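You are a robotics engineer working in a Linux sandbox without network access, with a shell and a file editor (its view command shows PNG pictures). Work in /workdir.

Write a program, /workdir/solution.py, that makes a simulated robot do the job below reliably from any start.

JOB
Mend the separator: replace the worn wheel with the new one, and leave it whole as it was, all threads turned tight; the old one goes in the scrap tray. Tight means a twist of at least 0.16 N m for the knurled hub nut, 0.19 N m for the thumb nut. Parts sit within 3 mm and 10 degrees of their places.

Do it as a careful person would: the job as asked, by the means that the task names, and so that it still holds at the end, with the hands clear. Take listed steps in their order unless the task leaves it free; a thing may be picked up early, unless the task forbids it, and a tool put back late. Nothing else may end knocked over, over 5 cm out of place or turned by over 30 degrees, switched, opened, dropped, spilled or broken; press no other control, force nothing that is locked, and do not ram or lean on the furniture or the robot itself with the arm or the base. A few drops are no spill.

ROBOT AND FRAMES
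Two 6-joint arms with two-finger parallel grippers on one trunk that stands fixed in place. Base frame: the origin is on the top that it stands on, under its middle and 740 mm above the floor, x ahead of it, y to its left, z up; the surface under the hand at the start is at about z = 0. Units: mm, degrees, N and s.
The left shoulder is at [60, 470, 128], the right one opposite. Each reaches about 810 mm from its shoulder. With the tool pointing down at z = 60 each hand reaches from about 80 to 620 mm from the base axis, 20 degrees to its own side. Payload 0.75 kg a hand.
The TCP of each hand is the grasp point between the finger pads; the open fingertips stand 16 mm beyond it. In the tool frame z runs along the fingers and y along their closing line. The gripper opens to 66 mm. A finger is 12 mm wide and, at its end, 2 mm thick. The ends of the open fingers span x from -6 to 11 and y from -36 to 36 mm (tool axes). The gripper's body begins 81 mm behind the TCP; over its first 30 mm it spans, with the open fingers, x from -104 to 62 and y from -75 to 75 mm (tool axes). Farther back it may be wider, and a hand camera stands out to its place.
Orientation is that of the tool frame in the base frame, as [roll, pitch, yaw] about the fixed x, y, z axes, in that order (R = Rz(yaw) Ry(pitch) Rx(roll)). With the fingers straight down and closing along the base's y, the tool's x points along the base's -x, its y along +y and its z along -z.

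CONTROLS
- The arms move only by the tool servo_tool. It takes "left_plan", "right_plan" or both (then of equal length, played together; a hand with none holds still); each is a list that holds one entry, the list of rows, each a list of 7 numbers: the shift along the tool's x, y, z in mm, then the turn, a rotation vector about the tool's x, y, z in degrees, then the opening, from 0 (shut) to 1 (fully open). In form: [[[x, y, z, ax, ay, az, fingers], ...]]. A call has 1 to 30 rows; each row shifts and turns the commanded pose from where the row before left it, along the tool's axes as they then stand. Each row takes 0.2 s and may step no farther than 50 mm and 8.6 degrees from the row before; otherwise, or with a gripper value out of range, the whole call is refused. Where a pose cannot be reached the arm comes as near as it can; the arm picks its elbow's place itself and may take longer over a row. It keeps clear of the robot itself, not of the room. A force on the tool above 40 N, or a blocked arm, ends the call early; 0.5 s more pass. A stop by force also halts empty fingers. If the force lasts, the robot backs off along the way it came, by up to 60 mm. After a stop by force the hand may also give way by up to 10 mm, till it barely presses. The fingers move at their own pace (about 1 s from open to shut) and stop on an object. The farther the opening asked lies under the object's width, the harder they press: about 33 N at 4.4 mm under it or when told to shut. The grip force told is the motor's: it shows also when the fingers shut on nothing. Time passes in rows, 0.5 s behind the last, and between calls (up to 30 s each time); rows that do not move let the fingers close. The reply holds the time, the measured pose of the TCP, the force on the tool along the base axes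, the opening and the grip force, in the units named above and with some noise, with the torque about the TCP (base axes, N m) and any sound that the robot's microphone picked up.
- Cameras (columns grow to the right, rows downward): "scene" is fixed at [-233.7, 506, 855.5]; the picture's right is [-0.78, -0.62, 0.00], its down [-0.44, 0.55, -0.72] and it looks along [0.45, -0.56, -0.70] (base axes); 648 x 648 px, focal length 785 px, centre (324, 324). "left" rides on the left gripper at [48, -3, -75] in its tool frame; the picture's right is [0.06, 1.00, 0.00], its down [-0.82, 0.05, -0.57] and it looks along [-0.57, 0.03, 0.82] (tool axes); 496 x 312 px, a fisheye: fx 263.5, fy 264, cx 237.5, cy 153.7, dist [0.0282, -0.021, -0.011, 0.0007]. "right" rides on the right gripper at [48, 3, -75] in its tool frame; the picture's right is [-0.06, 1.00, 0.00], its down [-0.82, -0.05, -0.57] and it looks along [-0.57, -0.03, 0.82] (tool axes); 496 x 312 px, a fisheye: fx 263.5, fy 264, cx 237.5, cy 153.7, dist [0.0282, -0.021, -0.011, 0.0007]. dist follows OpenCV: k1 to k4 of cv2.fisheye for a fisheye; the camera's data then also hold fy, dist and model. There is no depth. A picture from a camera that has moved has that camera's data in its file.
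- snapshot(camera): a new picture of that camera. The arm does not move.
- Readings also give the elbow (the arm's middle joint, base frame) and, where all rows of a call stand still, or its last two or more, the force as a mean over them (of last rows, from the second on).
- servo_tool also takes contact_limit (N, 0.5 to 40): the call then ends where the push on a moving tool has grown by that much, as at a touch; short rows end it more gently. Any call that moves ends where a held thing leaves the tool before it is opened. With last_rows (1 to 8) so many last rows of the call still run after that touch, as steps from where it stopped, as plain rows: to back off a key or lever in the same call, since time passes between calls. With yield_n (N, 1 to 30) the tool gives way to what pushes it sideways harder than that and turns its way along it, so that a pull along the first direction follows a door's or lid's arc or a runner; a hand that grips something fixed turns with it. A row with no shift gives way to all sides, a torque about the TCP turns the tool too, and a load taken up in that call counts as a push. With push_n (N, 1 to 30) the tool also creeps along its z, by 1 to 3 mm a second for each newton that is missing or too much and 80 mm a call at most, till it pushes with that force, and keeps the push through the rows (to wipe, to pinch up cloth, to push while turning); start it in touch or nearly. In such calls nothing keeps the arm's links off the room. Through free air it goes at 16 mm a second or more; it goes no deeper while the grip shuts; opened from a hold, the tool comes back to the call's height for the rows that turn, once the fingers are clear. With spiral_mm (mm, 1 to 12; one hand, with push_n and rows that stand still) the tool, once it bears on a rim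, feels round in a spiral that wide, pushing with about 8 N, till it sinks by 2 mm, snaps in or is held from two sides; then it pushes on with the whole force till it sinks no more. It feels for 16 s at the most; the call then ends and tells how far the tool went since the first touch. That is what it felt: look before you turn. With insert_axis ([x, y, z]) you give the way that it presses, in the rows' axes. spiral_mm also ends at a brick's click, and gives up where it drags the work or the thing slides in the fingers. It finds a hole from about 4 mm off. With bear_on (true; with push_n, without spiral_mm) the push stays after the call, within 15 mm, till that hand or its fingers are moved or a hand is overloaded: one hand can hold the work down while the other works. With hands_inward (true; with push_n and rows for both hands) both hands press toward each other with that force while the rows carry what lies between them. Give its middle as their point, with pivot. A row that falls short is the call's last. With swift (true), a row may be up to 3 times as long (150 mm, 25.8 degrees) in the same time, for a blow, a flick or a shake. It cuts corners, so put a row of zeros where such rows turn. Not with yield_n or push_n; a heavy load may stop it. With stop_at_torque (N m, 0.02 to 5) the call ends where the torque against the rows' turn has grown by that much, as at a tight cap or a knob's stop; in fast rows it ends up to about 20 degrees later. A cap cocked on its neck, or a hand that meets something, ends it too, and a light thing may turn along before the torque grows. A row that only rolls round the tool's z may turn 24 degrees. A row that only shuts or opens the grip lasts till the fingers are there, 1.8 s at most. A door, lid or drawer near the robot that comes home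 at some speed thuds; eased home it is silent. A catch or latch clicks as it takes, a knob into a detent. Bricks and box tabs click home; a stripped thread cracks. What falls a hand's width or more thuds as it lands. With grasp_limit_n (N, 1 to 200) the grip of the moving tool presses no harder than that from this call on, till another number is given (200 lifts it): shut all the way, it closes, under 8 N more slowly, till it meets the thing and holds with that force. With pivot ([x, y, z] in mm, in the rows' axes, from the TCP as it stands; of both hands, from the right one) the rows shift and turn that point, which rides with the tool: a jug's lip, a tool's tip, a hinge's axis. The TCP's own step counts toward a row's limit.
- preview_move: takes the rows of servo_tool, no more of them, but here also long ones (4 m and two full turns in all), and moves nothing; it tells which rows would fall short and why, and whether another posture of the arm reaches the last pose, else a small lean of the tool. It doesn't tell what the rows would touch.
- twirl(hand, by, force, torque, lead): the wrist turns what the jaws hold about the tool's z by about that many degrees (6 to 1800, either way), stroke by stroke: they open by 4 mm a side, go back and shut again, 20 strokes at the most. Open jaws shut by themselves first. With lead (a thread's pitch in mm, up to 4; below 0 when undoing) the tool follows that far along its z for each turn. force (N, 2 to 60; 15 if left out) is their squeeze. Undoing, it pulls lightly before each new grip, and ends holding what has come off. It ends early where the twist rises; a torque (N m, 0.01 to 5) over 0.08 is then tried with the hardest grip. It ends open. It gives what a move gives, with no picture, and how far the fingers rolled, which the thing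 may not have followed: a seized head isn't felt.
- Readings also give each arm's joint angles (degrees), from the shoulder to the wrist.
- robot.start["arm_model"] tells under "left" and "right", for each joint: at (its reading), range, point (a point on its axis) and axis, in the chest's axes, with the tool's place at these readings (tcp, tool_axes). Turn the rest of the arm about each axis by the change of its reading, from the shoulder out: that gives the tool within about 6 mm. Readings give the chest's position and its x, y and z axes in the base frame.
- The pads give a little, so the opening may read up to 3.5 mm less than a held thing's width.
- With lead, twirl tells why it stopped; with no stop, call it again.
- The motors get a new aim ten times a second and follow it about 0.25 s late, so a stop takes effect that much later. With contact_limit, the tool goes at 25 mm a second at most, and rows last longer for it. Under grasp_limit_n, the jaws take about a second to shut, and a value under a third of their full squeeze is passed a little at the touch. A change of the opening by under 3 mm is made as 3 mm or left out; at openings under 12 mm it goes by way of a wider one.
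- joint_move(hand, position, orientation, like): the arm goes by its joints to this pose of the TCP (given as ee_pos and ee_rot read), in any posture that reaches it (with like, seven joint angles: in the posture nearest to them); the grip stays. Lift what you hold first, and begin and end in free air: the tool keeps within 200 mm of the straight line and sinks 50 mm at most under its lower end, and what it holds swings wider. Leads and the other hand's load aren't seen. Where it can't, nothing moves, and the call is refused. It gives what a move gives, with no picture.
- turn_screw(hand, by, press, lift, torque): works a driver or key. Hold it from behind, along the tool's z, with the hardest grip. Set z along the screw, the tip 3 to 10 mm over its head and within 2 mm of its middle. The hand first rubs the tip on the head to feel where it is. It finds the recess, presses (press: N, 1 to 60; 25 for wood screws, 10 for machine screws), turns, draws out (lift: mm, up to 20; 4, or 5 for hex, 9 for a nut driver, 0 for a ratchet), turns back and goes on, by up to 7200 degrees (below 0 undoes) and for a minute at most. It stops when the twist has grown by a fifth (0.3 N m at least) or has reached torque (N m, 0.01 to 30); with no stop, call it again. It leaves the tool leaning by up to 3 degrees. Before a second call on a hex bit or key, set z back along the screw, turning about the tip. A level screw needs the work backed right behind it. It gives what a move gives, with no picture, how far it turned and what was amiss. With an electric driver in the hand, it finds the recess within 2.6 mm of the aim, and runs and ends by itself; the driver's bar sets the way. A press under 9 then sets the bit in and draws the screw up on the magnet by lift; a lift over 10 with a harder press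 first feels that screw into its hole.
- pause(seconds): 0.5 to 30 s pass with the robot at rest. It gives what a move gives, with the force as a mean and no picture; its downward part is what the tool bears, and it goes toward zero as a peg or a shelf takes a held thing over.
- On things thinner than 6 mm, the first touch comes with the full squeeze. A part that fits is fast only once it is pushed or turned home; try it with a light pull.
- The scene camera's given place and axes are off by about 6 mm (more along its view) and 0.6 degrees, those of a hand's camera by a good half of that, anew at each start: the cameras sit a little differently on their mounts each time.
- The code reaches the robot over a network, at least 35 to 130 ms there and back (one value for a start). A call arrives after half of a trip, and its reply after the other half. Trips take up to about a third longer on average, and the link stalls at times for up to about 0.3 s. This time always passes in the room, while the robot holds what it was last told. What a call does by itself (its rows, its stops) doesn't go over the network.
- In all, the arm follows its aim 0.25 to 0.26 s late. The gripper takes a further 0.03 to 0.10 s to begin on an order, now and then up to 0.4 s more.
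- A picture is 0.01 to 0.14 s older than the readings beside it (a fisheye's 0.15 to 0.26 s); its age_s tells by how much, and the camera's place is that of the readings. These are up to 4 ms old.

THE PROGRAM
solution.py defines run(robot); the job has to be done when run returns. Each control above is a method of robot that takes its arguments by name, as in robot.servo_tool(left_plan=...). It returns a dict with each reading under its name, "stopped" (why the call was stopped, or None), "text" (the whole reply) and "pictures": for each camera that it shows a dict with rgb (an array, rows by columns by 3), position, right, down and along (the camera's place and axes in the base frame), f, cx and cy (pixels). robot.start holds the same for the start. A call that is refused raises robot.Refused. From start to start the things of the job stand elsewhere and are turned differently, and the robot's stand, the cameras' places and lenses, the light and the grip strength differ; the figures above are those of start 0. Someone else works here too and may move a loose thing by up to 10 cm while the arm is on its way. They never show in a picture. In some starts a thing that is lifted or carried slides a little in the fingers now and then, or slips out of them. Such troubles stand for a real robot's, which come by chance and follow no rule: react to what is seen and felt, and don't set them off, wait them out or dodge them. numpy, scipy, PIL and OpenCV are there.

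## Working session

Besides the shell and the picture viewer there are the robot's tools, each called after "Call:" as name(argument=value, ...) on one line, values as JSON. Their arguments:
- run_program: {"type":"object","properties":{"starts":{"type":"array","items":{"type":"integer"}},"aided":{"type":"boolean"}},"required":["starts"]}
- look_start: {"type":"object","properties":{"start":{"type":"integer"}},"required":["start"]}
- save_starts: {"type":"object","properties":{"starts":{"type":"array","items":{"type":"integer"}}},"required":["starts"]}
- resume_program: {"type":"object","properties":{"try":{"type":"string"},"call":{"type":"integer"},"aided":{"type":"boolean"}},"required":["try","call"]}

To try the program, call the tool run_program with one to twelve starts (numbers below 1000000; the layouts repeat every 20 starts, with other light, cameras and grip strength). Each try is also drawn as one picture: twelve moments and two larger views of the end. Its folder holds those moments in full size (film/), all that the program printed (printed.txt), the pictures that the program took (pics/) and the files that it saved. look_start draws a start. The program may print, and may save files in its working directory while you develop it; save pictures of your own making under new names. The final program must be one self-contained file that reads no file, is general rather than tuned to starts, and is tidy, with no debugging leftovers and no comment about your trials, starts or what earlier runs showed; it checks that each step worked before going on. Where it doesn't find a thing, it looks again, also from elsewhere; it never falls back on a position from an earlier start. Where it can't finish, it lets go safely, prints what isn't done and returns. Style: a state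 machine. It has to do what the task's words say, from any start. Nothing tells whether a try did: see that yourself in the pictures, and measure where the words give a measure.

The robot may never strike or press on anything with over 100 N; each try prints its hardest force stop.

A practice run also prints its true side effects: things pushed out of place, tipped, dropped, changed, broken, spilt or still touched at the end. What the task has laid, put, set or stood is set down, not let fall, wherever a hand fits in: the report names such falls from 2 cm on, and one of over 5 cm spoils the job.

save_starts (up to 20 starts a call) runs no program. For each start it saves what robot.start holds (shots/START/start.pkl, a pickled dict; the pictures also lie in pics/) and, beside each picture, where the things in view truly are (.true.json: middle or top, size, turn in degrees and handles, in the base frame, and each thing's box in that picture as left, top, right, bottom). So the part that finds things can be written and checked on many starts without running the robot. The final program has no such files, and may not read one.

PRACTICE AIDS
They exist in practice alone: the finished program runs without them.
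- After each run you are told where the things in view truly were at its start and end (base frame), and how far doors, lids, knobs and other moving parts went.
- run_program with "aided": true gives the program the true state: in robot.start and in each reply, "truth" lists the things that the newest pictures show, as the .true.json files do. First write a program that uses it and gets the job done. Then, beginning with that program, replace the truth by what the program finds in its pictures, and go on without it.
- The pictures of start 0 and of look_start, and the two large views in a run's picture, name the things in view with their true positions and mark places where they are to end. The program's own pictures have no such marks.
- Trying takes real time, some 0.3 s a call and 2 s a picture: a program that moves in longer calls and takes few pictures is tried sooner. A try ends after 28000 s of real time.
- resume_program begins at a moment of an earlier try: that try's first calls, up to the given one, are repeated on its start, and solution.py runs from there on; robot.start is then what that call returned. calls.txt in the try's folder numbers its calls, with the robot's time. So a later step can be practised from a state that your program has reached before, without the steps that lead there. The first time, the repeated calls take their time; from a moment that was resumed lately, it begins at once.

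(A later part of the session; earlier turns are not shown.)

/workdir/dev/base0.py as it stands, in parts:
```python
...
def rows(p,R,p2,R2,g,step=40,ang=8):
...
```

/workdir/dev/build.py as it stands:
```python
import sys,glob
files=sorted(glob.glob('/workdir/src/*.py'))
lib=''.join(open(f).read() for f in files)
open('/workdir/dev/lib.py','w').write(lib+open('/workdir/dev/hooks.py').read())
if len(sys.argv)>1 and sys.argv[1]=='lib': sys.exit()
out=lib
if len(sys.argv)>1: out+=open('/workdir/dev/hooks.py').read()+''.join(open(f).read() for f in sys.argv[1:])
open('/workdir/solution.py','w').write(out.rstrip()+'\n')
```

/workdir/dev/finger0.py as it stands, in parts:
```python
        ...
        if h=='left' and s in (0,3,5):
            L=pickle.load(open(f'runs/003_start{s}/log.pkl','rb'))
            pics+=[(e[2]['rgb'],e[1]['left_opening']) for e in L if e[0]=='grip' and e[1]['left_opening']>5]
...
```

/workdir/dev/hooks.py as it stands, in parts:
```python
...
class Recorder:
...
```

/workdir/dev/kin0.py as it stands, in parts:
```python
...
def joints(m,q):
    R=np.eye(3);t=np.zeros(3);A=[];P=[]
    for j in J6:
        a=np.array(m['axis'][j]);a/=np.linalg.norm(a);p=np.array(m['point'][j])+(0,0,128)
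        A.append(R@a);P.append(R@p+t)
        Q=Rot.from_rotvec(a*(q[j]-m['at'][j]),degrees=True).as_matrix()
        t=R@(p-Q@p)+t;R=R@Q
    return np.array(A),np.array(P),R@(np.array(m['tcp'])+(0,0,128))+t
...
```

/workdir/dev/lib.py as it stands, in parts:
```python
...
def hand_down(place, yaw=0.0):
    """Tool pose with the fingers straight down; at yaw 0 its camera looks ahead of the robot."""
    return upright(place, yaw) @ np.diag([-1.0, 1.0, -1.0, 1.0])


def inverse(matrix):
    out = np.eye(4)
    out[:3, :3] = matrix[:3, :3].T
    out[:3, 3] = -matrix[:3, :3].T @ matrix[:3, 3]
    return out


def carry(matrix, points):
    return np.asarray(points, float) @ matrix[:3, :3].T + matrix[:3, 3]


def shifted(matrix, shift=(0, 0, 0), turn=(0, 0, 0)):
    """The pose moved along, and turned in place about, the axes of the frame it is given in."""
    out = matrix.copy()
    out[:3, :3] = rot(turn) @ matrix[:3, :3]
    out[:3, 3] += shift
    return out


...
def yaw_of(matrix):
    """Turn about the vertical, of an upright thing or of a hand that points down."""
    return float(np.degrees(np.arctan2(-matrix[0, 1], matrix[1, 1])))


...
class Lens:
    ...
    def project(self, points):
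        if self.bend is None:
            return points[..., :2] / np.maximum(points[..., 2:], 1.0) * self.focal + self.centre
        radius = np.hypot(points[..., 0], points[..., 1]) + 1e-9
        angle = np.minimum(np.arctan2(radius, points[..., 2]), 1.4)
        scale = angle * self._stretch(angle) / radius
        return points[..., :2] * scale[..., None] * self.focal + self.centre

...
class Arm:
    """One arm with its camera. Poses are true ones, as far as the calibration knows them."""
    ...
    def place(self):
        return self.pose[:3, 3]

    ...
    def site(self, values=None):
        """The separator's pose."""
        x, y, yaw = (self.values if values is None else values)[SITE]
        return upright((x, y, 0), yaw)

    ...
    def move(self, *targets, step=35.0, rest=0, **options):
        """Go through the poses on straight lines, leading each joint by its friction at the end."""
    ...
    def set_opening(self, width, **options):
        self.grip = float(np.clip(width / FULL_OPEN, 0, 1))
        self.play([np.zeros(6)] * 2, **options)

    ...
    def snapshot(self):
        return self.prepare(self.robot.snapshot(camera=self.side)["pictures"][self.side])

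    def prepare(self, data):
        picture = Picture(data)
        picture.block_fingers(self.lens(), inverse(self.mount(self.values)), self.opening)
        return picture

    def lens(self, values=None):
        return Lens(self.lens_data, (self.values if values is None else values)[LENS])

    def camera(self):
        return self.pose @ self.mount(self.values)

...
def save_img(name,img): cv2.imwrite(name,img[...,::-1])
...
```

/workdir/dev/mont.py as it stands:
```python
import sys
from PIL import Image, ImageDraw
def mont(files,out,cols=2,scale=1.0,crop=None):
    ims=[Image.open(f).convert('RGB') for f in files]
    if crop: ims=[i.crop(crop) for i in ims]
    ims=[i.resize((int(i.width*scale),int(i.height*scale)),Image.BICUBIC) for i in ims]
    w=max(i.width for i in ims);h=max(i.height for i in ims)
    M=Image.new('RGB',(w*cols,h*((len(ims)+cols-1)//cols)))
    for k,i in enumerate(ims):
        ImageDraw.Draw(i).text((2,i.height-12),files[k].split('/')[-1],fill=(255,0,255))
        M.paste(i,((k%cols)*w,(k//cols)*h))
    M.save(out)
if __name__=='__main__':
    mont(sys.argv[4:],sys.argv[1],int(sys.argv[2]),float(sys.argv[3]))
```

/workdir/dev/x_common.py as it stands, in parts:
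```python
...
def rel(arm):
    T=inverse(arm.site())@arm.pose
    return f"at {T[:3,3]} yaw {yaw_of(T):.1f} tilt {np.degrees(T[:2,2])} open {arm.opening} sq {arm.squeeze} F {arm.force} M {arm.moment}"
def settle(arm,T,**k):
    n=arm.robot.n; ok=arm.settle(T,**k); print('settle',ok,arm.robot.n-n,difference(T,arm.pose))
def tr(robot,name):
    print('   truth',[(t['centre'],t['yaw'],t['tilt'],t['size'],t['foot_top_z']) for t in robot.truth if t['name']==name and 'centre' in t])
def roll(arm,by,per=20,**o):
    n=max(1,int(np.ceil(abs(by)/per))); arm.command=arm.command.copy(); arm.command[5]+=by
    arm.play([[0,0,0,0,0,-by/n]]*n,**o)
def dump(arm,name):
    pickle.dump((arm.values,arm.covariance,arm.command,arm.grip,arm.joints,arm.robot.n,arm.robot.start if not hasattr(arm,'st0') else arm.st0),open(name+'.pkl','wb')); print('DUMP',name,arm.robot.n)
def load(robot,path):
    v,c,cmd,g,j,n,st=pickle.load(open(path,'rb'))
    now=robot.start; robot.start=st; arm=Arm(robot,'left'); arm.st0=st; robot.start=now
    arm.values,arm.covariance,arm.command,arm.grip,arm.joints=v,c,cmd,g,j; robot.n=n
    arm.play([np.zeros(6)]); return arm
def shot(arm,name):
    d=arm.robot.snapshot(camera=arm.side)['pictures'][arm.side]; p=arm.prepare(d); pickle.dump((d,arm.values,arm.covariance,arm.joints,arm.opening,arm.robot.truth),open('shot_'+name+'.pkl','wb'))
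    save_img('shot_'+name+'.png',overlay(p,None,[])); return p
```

```bash
cd /workdir && cat > dev/x3.py <<'E'
def run(robot):
    robot=Recorder(robot)
    arm=load(robot,'/workdir/runs/008_start0/d_guard.pkl'); S=arm.site()
    def at(x,y,z,yaw=0): return S@hand_down((x,y,z),yaw)
    def yaw(): return yaw_of(inverse(S)@arm.pose)
    def put(x,y,z,yw,width,name):
        arm.move(shifted(arm.pose,(0,0,190-arm.place[2])),at(x,y,190,yw),at(x,y,z+15,yw)); settle(arm,at(x,y,z+8,yw),within=2,height=2)
        for dz in (2,0,-2,-4):
            arm.move(at(x,y,z+dz,yw),step=3,rest=2); print('down',dz,rel(arm))
            if arm.place[2]>z+dz+1.5: break
        shot(arm,name+'_down')
        arm.set_opening(width); arm.move(at(x,y,z+30,yw),rest=1); shot(arm,name+'_put'); arm.move(at(x-20,y,z+90,yw),rest=1); shot(arm,name+'_put2'); arm.move(at(x,y,190,yw))
    for a in (24,26,50,72,75):
        try: print(a,robot.servo_tool(left_plan=[[[0,0,0,0,0,-a,arm.grip],[0,0,0,0,0,a,arm.grip]]],swift=True)['t'])
        except robot.Refused as e: print(a,'refused',e)
    arm.grip=42/66
    arm.move(at(0,0,135,-90)); settle(arm,at(0,0,125,-90)); z0=104; settle(arm,at(0,0,z0,-90)); shot(arm,'hubgrip')
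    arm.set_opening(0); print('shut',rel(arm))
    for k in range(6): roll(arm,2); print('break',rel(arm))
    turned=12
    for k in range(14):
        arm.set_opening(40); roll(arm,-165-arm.joints[5],per=24); 
        shot(arm,'hubturn%d'%k) if k%2 else arm.snapshot()
        tr(robot,'knurled hub nut'); zt=[t['centre'][2] for t in robot.truth if t['name']=='knurled hub nut'][0]
        settle(arm,at(0,0,z0+zt-91,yaw()),within=1.2); arm.set_opening(0); z1=arm.place[2]
        roll(arm,330,per=24); turned+=330; print('rolled',turned,rel(arm))
        z1=arm.place[2]
        arm.move(at(0,0,z1+5,yaw()),step=3,rest=1); print('pull',rel(arm))
        if arm.place[2]>z1+2.5: break
        arm.move(at(0,0,z1+.5,yaw()),step=3)
    arm.move(at(0,0,165,yaw()),step=10); roll(arm,-yaw()); shot(arm,'hubheld'); tr(robot,'knurled hub nut')
    put(-160,230,21,0,42,'hubnut'); tr(robot,'knurled hub nut')
    arm.grip=1
    for i,(off,z,yw) in enumerate([((-60,0),150,0),((0,0),150,60)]):
        arm.move(at(*off,z,yw),rest=2); shot(arm,'collar%d'%i)
    arm.grip=36/66; settle(arm,at(0,0,112,60)); shot(arm,'collar2'); settle(arm,at(0,0,91,60)); arm.set_opening(0); print('collar',rel(arm)); shot(arm,'collar_grip')
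    for dz in (4,10,20,30):
        arm.move(at(0,0,91+dz,60),step=4,rest=1); print('lift',dz,rel(arm))
    shot(arm,'collar_up'); tr(robot,'spacer collar')
    put(-205,190,19,0,38,'collar'); tr(robot,'spacer collar')
    arm.grip=1
    for i,(off,z,yw) in enumerate([((-60,0),150,0),((0,0),150,60)]):
        arm.move(at(*off,z,yw),rest=2); shot(arm,'wheel%d'%i)
    arm.grip=40/66; settle(arm,at(0,0,102,60)); shot(arm,'wheel2'); settle(arm,at(0,0,79,60)); arm.set_opening(0); print('wheel',rel(arm)); shot(arm,'wheel_grip')
    for dz in (4,10,20,30,40,55):
        arm.move(at(0,0,79+dz,60),step=4,rest=1); print('lift',dz,rel(arm))
    shot(arm,'wheel_up'); tr(robot,'worn wheel')
    put(10,258,32,0,42,'old'); tr(robot,'worn wheel')
    arm.grip=1
    for i,(off,z,yw) in enumerate([((-60,0),150,0),((-80,0),120,0),((0,0),150,60),((0,0),150,-60)]):
        arm.move(at(*off,z,yw),rest=2); shot(arm,'bare%d'%i)
    arm.grip=44/66
    arm.move(at(0,0,120,-60),rest=2); shot(arm,'bare4'); arm.move(at(0,0,190,-60),at(-120,-100,190,0))
    arm.grip=1
    for i,(off,z,yw) in enumerate([((-140,-100),130,0),((-120,-100),70,-90),((-120,-100),70,-180)]):
        arm.move(at(*off,z,yw),rest=2); shot(arm,'new%d'%i)
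    dump(arm,'d_bare')
E
python3 dev/build.py dev/x_common.py dev/x3.py; tail -3 runs/008_start0/calls.txt
```

```text
198 302.6 s servo_tool
199 304.0 s servo_tool
200 304.1 s snapshot
```

Call:
resume_program(try="008_start0", call=199, aided=true)

```text
start 0: the program ran to its end; ended at 549 s after 194 calls; force stops 0; side effects: none; picture: runs/009_start0/film.png
truly, at the start (base frame, mm): new wheel middle [160.0, -38.0, 11.0], turned -178.0 degrees; spacer collar middle [280.0, 60.0, 78.0], turned -90.0 degrees; wheel guard middle [280.0, 60.0, 125.0], turned -90.0 degrees; thumb nut middle [280.0, 112.0, 125.0], turned -90.0 degrees; thumb nut middle [280.0, 8.0, 125.0], turned -90.0 degrees; worn wheel middle [280.0, 60.0, 61.0], turned -90.0 degrees; scrap tray top [290.0, 320.0, 3.0], turned -90.0 degrees; scrap tray middle [290.0, 320.0, 15.0], turned -90.0 degrees; leaflet middle [493.0, 24.0, 133.0], turned -87.0 degrees
truly, at the end (base frame, mm): new wheel middle [160.0, -38.0, 11.0], turned -178.0 degrees; spacer collar middle [76.0, 249.0, 6.0], turned -152.0 degrees; wheel guard middle [115.0, 139.0, 13.0], turned -90.0 degrees; knurled hub nut middle [123.0, 288.0, 8.0], turned -46.0 degrees; thumb nut middle [180.0, 238.0, 8.0], turned -47.0 degrees; thumb nut middle [182.0, 298.0, 8.0], turned -45.0 degrees; worn wheel middle [291.0, 317.0, 15.0], turned -155.0 degrees; scrap tray top [290.0, 320.0, 3.0], turned -90.0 degrees; leaflet middle [493.0, 24.0, 133.0], turned -87.0 degrees; scrap tray middle [290.0, 320.0, 15.0], turned -90.0 degrees
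en 22.8 sq 33.4 F [-0.1 -1.3 -0.4] M [ 0.03  0.04 -0.01]
lift 20 at [ -0.54   0.7  109.63] yaw 60.2 tilt [-0.08  0.2 ] open 22.8 sq 33.2 F [-0.1 -2.1 -1.1] M [-0.08 -0.03 -0.03]
lift 30 at [ -0.51   0.29 120.45] yaw 60.1 tilt [-0.18  0.39] open 22.8 sq 32.7 F [ 1.1 -0.1 -1.6] M [-0.06 -0.06  0.02]
   truth [([280.0, 61.0, 107.0], -91.0, 0, [25.0, 25.0, 11.0], [102.0, 113.0])]
settle True 1 [-0.42 -0.39  1.14  0.14  0.13 -0.15]
down 2 at [-204.68  189.84   19.37] yaw 0.1 tilt [0.08 0.09] open 22.8 sq 33.0 F [ 0.1 -1.1  1.1] M [-0.02  0.02 -0.02]
down 0 at [-205.15  189.34   18.76] yaw 0.2 tilt [-0.03 -0.36] open 22.8 sq 32.9 F [ 0.7 -2.3 -0.2] M [0.01 0.01 0.  ]
down -2 at [-205.24  189.34   18.55] yaw -0.2 tilt [-0.06 -0.34] open 22.4 sq 33.5 F [-1.4  3.  10.3] M [0.16 0.05 0.09]
   truth [([76.0, 249.0, 6.0], -152.0, 0, [25.0, 25.0, 11.0], [0.0, 11.0])]
settle True 4 [ 0.26 -0.28 -0.43 -0.22 -0.09 -0.03]
settle True 7 [ 0.08 -0.05  0.42 -0.13  0.01 -0.11]
wheel at [-0.03  0.13 78.9 ] yaw 60.0 tilt [0.24 0.2 ] open 28.0 sq 33.0 F [ 1.1 -2.3 -0.6] M [0.01 0.   0.  ]
lift 4 at [-0.56  0.07 79.28] yaw 60.2 tilt [-0.02  0.11] open 28.0 sq 33.1 F [ 2.  -2.5 -2.1] M [-0.07 -0.14  0.12]
lift 10 at [-0.42  0.54 86.5 ] yaw 60.2 tilt [-0.37  0.36] open 27.6 sq 33.4 F [ 1.8 -2.1 -5.6] M [-0.17 -0.15  0.02]
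lift 20 at [ -0.37   0.52 100.31] yaw 59.6 tilt [-0.22  0.24] open 27.6 sq 32.6 F [ 1.9 -1.9 -5.5] M [-0.11 -0.03  0.02]
lift 30 at [ -0.55   0.79 109.01] yaw 59.4 tilt [-0.22  0.18] open 27.6 sq 33.1 F [ 1.1 -2.8 -5.4] M [-0.14 -0.01 -0.03]
lift 40 at [ -0.6    0.77 119.17] yaw 60.0 tilt [0.18 0.41] open 27.6 sq 33.3 F [ 1.2 -1.4 -4.5] M [-0.12 -0.01  0.01]
lift 55 at [ -2.25   2.06 134.57] yaw 60.3 tilt [-0.2   0.52] open 27.6 sq 33.1 F [-0.5  0.6 -4.4] M [-0.01 -0.03  0.04]
   truth [([278.0, 62.0, 117.0], -95.0, 0, [56.0, 56.0, 22.0], [105.0, 128.0])]
settle True 1 [ 0.83 -0.19  0.75  0.2  -0.12  0.1 ]
down 2 at [  8.56 258.86  33.4 ] yaw 0.0 tilt [-0.2   0.33] open 27.3 sq 33.0 F [-0.4  0.  -2.1] M [-0.03  0.   -0.01]
down 0 at [  9.12 257.94  31.58] yaw 0.2 tilt [-0.14  0.11] open 27.3 sq 33.3 F [-1.1  1.   1.3] M [ 0.08 -0.11  0.04]
down -2 at [  9.97 257.51  31.45] yaw 0.1 tilt [-0.01 -0.09] open 27.3 sq 33.2 F [-1.4 -1.   7.3] M [ 0.26 -0.05  0.06]
down -4 at [ 10.14 257.29  31.05] yaw 0.1 tilt [ 0.09 -0.19] open 27.3 sq 33.7 F [-4.   2.3 17.6] M [0.29 0.12 0.01]
   truth [([291.0, 317.0, 15.0], -155.0, 0, [56.0, 56.0, 22.0], [4.0, 26.0])]
DUMP d_bare 390
```

```bash
cd /workdir; head -62 runs/009_start0/printed.txt | grep -v "^settle" | cut -c1-150; cd runs/009_start0; python3 ../../dev/mont.py /tmp/m.png 3 0.6 shot_hubheld.png shot_hubnut_put.png shot_collar2.png shot_collar_up.png shot_collar_put.png shot_wheel2.png shot_wheel_up.png shot_old_put2.png shot_bare1.png shot_bare4.png shot_new0.png shot_new1.png
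```

```text
24 305.7
26 refused row 1 steps farther than a row can; nothing moved
50 refused row 1 steps farther than a row can; nothing moved
72 refused row 1 steps farther than a row can; nothing moved
75 refused row 1 steps farther than a row can; nothing moved
shut at [ -0.27  -0.63 104.22] yaw -90.0 tilt [-0.02 -0.12] open 29.0 sq 33.1 F [-2.5  3.6  0.9] M [0.01 0.03 0.  ]
break at [ -0.26  -0.73 104.22] yaw -89.2 tilt [ 0.02 -0.13] open 29.0 sq 32.6 F [-1.6  2.8  0.7] M [ 0.08  0.02 -0.34]
break at [ -0.26  -0.72 104.2 ] yaw -87.3 tilt [-0.01 -0.09] open 29.0 sq 33.4 F [-1.4  2.7  0.5] M [-0.06 -0.07 -0.35]
break at [ -0.18  -0.82 104.2 ] yaw -85.5 tilt [-0.02 -0.12] open 29.0 sq 33.3 F [-1.7  2.2  0.2] M [-0.05 -0.09 -0.33]
break at [ -0.17  -0.91 104.2 ] yaw -83.2 tilt [ 0.03 -0.1 ] open 29.0 sq 33.4 F [-1.3  3.3  0. ] M [-0.07 -0.07 -0.32]
break at [ -0.08  -1.01 104.3 ] yaw -81.1 tilt [ 0.02 -0.14] open 29.0 sq 33.4 F [-1.2  2.8 -0.3] M [-0.04  0.03 -0.34]
break at [ -0.07  -0.91 104.3 ] yaw -79.2 tilt [-0.03 -0.11] open 29.0 sq 33.1 F [-1.6  3.2  0. ] M [-0.06  0.04 -0.31]
   truth [([280.0, 60.0, 91.0], -81.0, 0, [30.0, 30.0, 16.0], [83.0, 99.0])]
rolled 342 at [ -0.51   0.73 104.25] yaw 103.3 tilt [-0.47  0.01] open 28.0 sq 33.3 F [-0.3 -0.7  0.5] M [-0.05 -0.05 -0.09]
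pull at [ -0.57   0.84 104.47] yaw 103.8 tilt [-0.26  0.03] open 28.0 sq 32.9 F [  0.7  -2.5 -13.9] M [-0.21 -0.04  0.  ]
   truth [([280.0, 60.0, 92.0], -121.0, 0, [30.0, 30.0, 16.0], [84.0, 100.0])]
rolled 672 at [ -0.37  -0.62 106.3 ] yaw 103.5 tilt [-0.02 -0.15] open 28.0 sq 33.1 F [-1.3  3.2  0.5] M [-0.19 -0.03 -0.01]
pull at [ -0.27  -0.49 106.41] yaw 103.9 tilt [-0.05  0.1 ] open 28.0 sq 33.2 F [  1.9  -4.7 -11. ] M [-0.22 -0.05 -0.06]
   truth [([280.0, 60.0, 94.0], -152.0, 0, [30.0, 30.0, 16.0], [86.0, 102.0])]
rolled 1002 at [ -0.65  -0.32 108.72] yaw 103.1 tilt [-0.16  0.04] open 28.0 sq 33.7 F [-1.3  3.7  0.1] M [-0.15  0.   -0.01]
pull at [ -0.65  -0.21 108.83] yaw 103.9 tilt [-0.17  0.21] open 28.0 sq 32.6 F [  1.9  -4.5 -16.7] M [-0.25 -0.01 -0.04]
   truth [([280.0, 60.0, 95.0], 178.0, 0, [30.0, 30.0, 16.0], [87.0, 103.0])]
rolled 1332 at [ -0.54  -1.23 108.2 ] yaw 103.0 tilt [ 0.06 -0.13] open 28.0 sq 32.7 F [0.3 1.5 3.3] M [-0.04  0.17 -0.06]
pull at [ -0.45  -1.1  108.41] yaw 103.4 tilt [0.04 0.02] open 28.0 sq 32.8 F [  3.2  -6.1 -17.6] M [-0.17 -0.06 -0.03]
   truth [([280.0, 60.0, 96.0], 147.0, 0, [30.0, 30.0, 16.0], [88.0, 104.0])]
rolled 1662 at [ -0.73   1.18 109.92] yaw 103.2 tilt [-0.43  0.29] open 28.3 sq 32.8 F [-1.3  2.5  6.8] M [-0.14  0.04 -0.08]
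pull at [ -0.72   1.29 110.25] yaw 104.0 tilt [-0.15  0.51] open 28.3 sq 32.7 F [  1.1  -1.  -14.6] M [-0.18  0.07 -0.04]
   truth [([280.0, 60.0, 97.0], 118.0, 0, [30.0, 30.0, 16.0], [89.0, 105.0])]
rolled 1992 at [ -0.56  -0.01 110.  ] yaw 103.4 tilt [-0.39  0.16] open 28.3 sq 32.7 F [0.6 1.4 4.1] M [-0.14  0.05 -0.02]
pull at [ -0.53   0.07 110.24] yaw 104.5 tilt [-0.1   0.32] open 28.3 sq 33.7 F [  1.5  -3.1 -16.1] M [-0.19  0.   -0.05]
   truth [([280.0, 60.0, 98.0], 88.0, 0, [30.0, 30.0, 16.0], [90.0, 106.0])]
rolled 2322 at [ -0.25  -1.31 111.2 ] yaw 103.5 tilt [ 0.07 -0.07] open 28.0 sq 32.8 F [0.2 2.2 3.1] M [ 0.08 -0.03 -0.02]
pull at [ -0.81   0.59 114.64] yaw 104.1 tilt [-0.34  0.46] open 28.0 sq 33.2 F [-0.7 -0.1 -2.2] M [-0.02  0.    0.04]
   truth [([282.0, 61.0, 156.0], -46.0, 1, [30.0, 30.0, 16.0], [148.0, 164.0])]
down 2 at [-159.67  228.67   22.64] yaw 0.0 tilt [ 0.13 -0.48] open 28.0 sq 33.4 F [ 0.8 -0.4  1.1] M [ 0.05 -0.01 -0.07]
down 0 at [-158.82  230.53   20.58] yaw 0.0 tilt [0.31 0.14] open 28.0 sq 33.4 F [ 0.4  1.  -0.4] M [ 0.03 -0.03 -0.02]
down -2 at [-159.05  228.62   19.69] yaw 0.0 tilt [ 0.24 -0.37] open 28.0 sq 33.0 F [-0.1  0.2  6. ] M [0.07 0.06 0.01]
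down -4 at [-158.94  228.41   19.46] yaw -0.0 tilt [ 0.3  -0.48] open 28.3 sq 33.0 F [ 0.4  5.8 19.4] M [ 0.22  0.09 -0.02]
   truth [([123.0, 288.0, 8.0], -46.0, 0, [30.0, 30.0, 16.0], [0.0, 16.0])]
collar at [-0.74  0.07 91.26] yaw 60.0 tilt [-0.28  0.03] open 22.8 sq 32.8 F [ 1.8 -3.8 -0.9] M [ 0.01 -0.01  0.05]
lift 4 at [-0.7   0.14 93.19] yaw 60.0 tilt [-0.19  0.23] open 22.8 sq 33.1 F [ 0.6 -1.7 -2.6] M [-0.11 -0.01 -0.01]
lift 10 at [ -0.06  -0.4  103.11] yaw 59.9 tilt [-0.01  0.14] open 22.8 sq 33.4 F [-0.1 -1.3 -0.4] M [ 0.03  0.04 -0.01]
lift 20 at [ -0.54   0.7  109.63] yaw 60.2 tilt [-0.08  0.2 ] open 22.8 sq 33.2 F [-0.1 -2.1 -1.1] M [-0.08 -0.03 -0.03]
lift 30 at [ -0.51   0.29 120.45] yaw 60.1 tilt [-0.18  0.39] open 22.8 sq 32.7 F [ 1.1 -0.1 -1.6] M [-0.06 -0.06  0.02]
   truth [([280.0, 61.0, 107.0], -91.0, 0, [25.0, 25.0, 11.0], [102.0, 113.0])]
down 2 at [-204.68  189.84   19.37] yaw 0.1 tilt [0.08 0.09] open 22.8 sq 33.0 F [ 0.1 -1.1  1.1] M [-0.02  0.02 -0.02]
down 0 at [-205.15  189.34   18.76] yaw 0.2 tilt [-0.03 -0.36] open 22.8 sq 32.9 F [ 0.7 -2.3 -0.2] M [0.01 0.01 0.  ]
down -2 at [-205.24  189.34   18.55] yaw -0.2 tilt [-0.06 -0.34] open 22.4 sq 33.5 F [-1.4  3.  10.3] M [0.16 0.05 0.09]
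   truth [([76.0, 249.0, 6.0], -152.0, 0, [25.0, 25.0, 11.0], [0.0, 11.0])]
```

View /tmp/m.png

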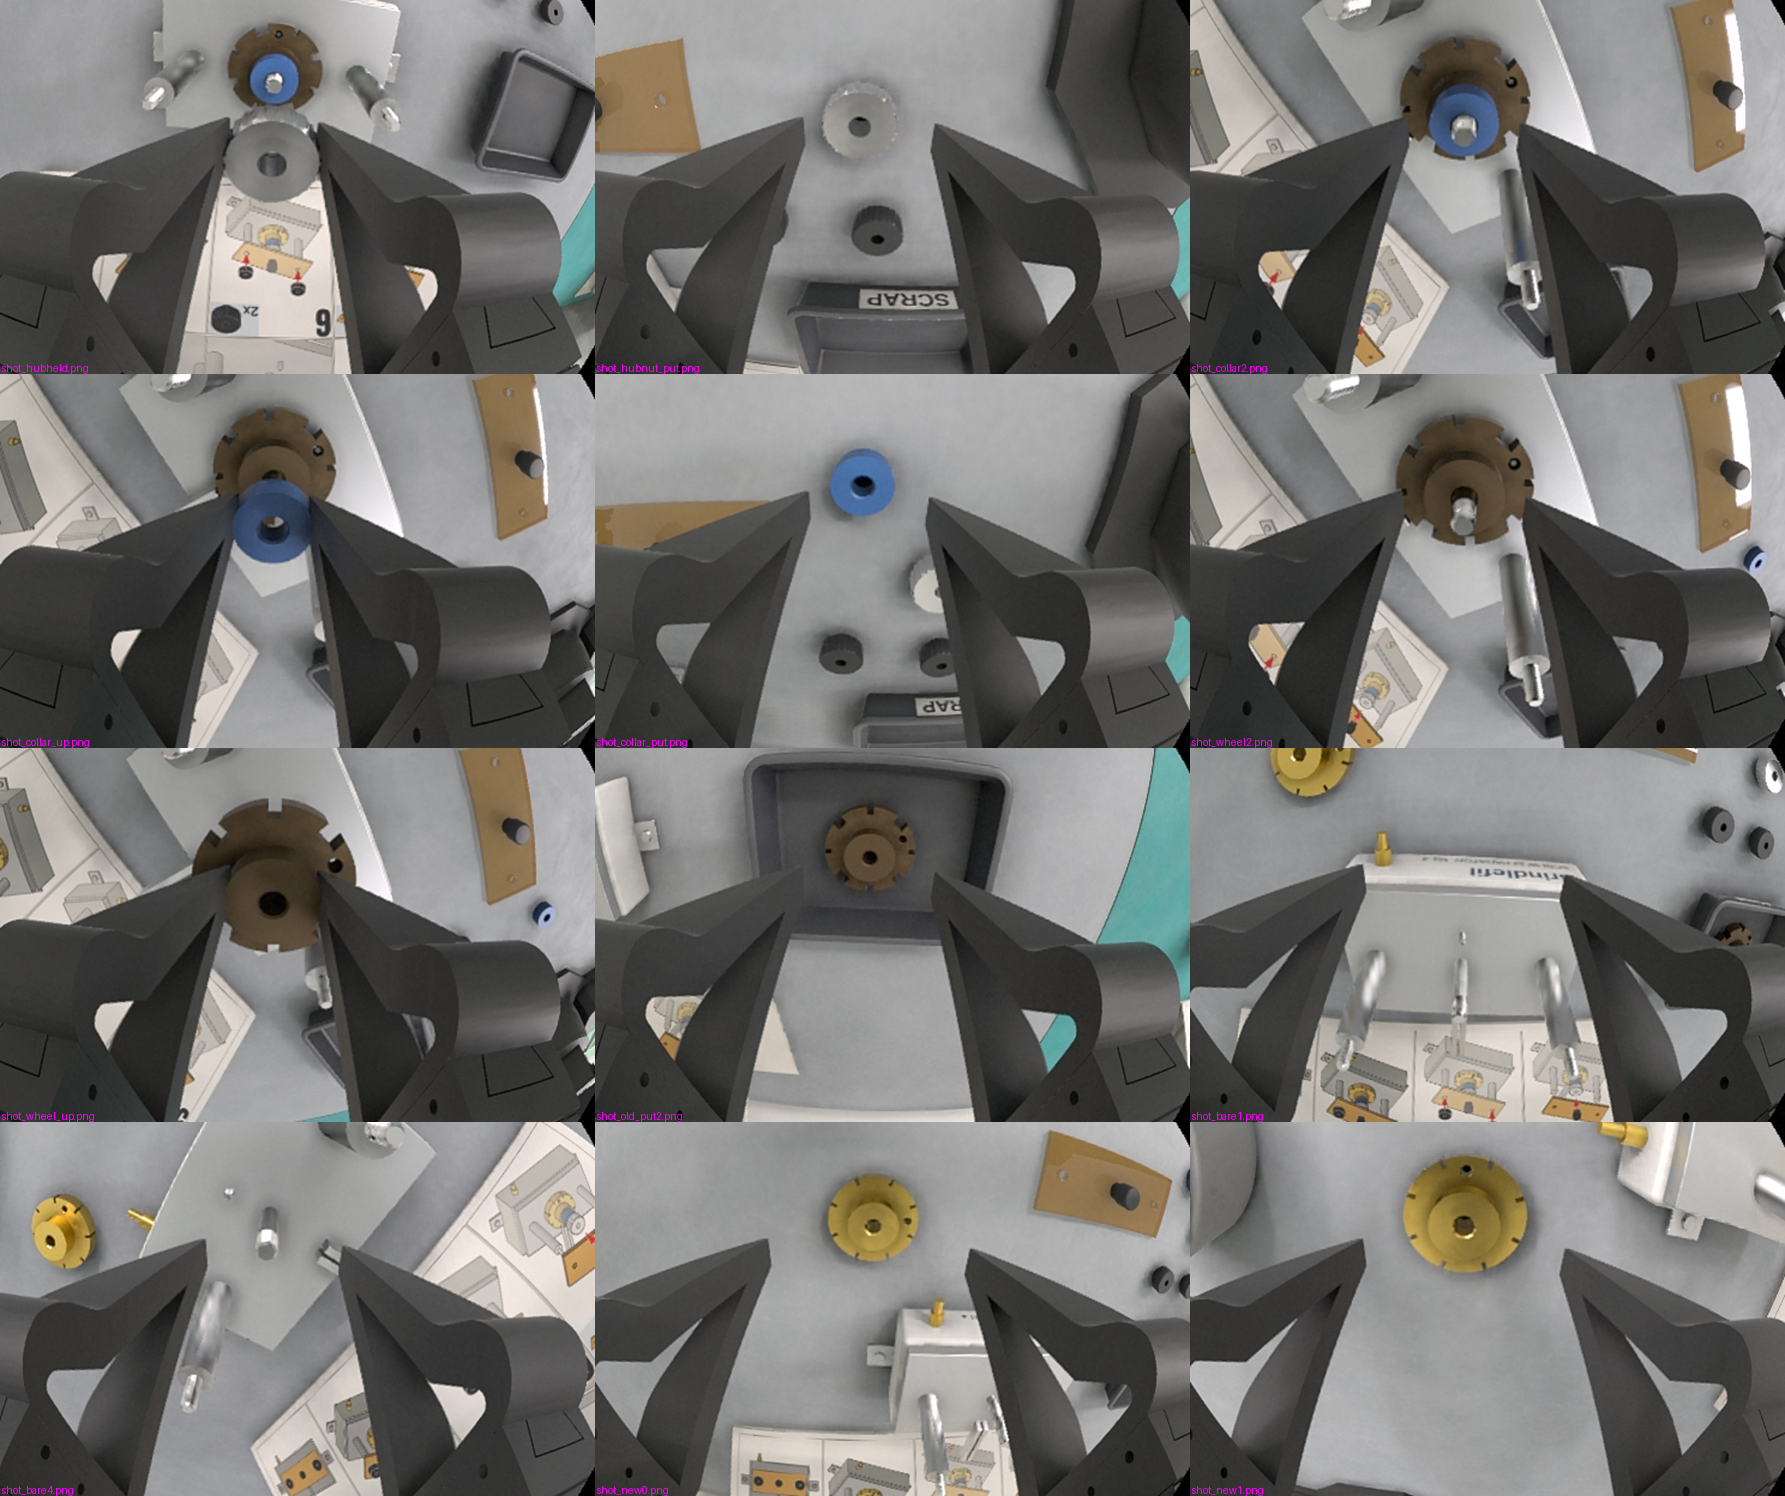

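```bash
cd /workdir
cat > dev/off.py <<'E'
import sys; sys.path.insert(0,'/workdir/dev')
from lib import *
class Fake: pass
def load_shot(path,start=0,side='left'):
    d,v,c,j,o,tr=pickle.load(open(path,'rb'))
    r=Fake(); r.start=read_first(os.path.dirname(path)) 
    arm=Arm(r,side); arm.values,arm.covariance,arm.joints,arm.opening=v.copy(),c.copy(),j,o
    return arm,arm.prepare(d),tr
_c={}
def read_first(run):
    if '009' in run: run=run.replace('009','008')
    if run not in _c: _c[run]=pickle.load(open(run+'/log.pkl','rb'))[2]
    return _c[run]
def rectify(pic,lens,C,T,half=35,px=8):
    """top view of plane z=0 of T"""
    g=(np.arange(2*half*px)+.5)/px-half
    P=np.stack([*np.meshgrid(g,-g),np.zeros((len(g),len(g)))],-1)
    uv=lens.project(carry(inverse(C)@T,P)).astype(np.float32)
    img=cv2.remap(pic.rgb,uv,None,cv2.INTER_CUBIC)
    return (255*np.clip(img/230,0,1)**.8).astype(np.uint8)
def crop(img,c,half,scale):
    M=np.float32([[scale,0,(half-c[0])*scale],[0,scale,(half-c[1])*scale]])
    return cv2.warpAffine(img,M,(2*half*scale,)*2,flags=cv2.INTER_CUBIC)
def tile(ims,cols):
    while len(ims)%cols: ims=ims+[ims[0]*0]
    return np.vstack([np.hstack(ims[i:i+cols]) for i in range(0,len(ims),cols)])
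def tone(pic): return (255*np.clip(pic.rgb/230,0,1)**.8).astype(np.uint8)
E
python3 dev/build.py lib; cat > /tmp/a.py <<'E'
import sys; sys.path.insert(0,'/workdir/dev')
from off import *
R='/workdir/runs/009_start0/shot_%s.pkl'; R8='/workdir/runs/008_start0/shot_%s.pkl'
ims=[]
for n,P in [(R%'new1',(-120,-98,15)),(R%'new2',(-120,-98,15)),(R%'bare4',(-8,0,70)),(R%'bare1',(0,0,70)),(R%'wheel_up',None),(R%'collar_up',None),(R%'hubgrip',None),(R8%'guard_up',(0,52,125))]:
    arm,pic,tr=load_shot(n); C=arm.camera()
    c=arm.lens().project(carry(inverse(C)@arm.site(),P)) if P else (238,110)
    ims.append(crop(tone(pic),c,56,4))
save_img('/tmp/m.png',tile(ims,4))
E
python3 /tmp/a.py
```

```text
(no output)
```

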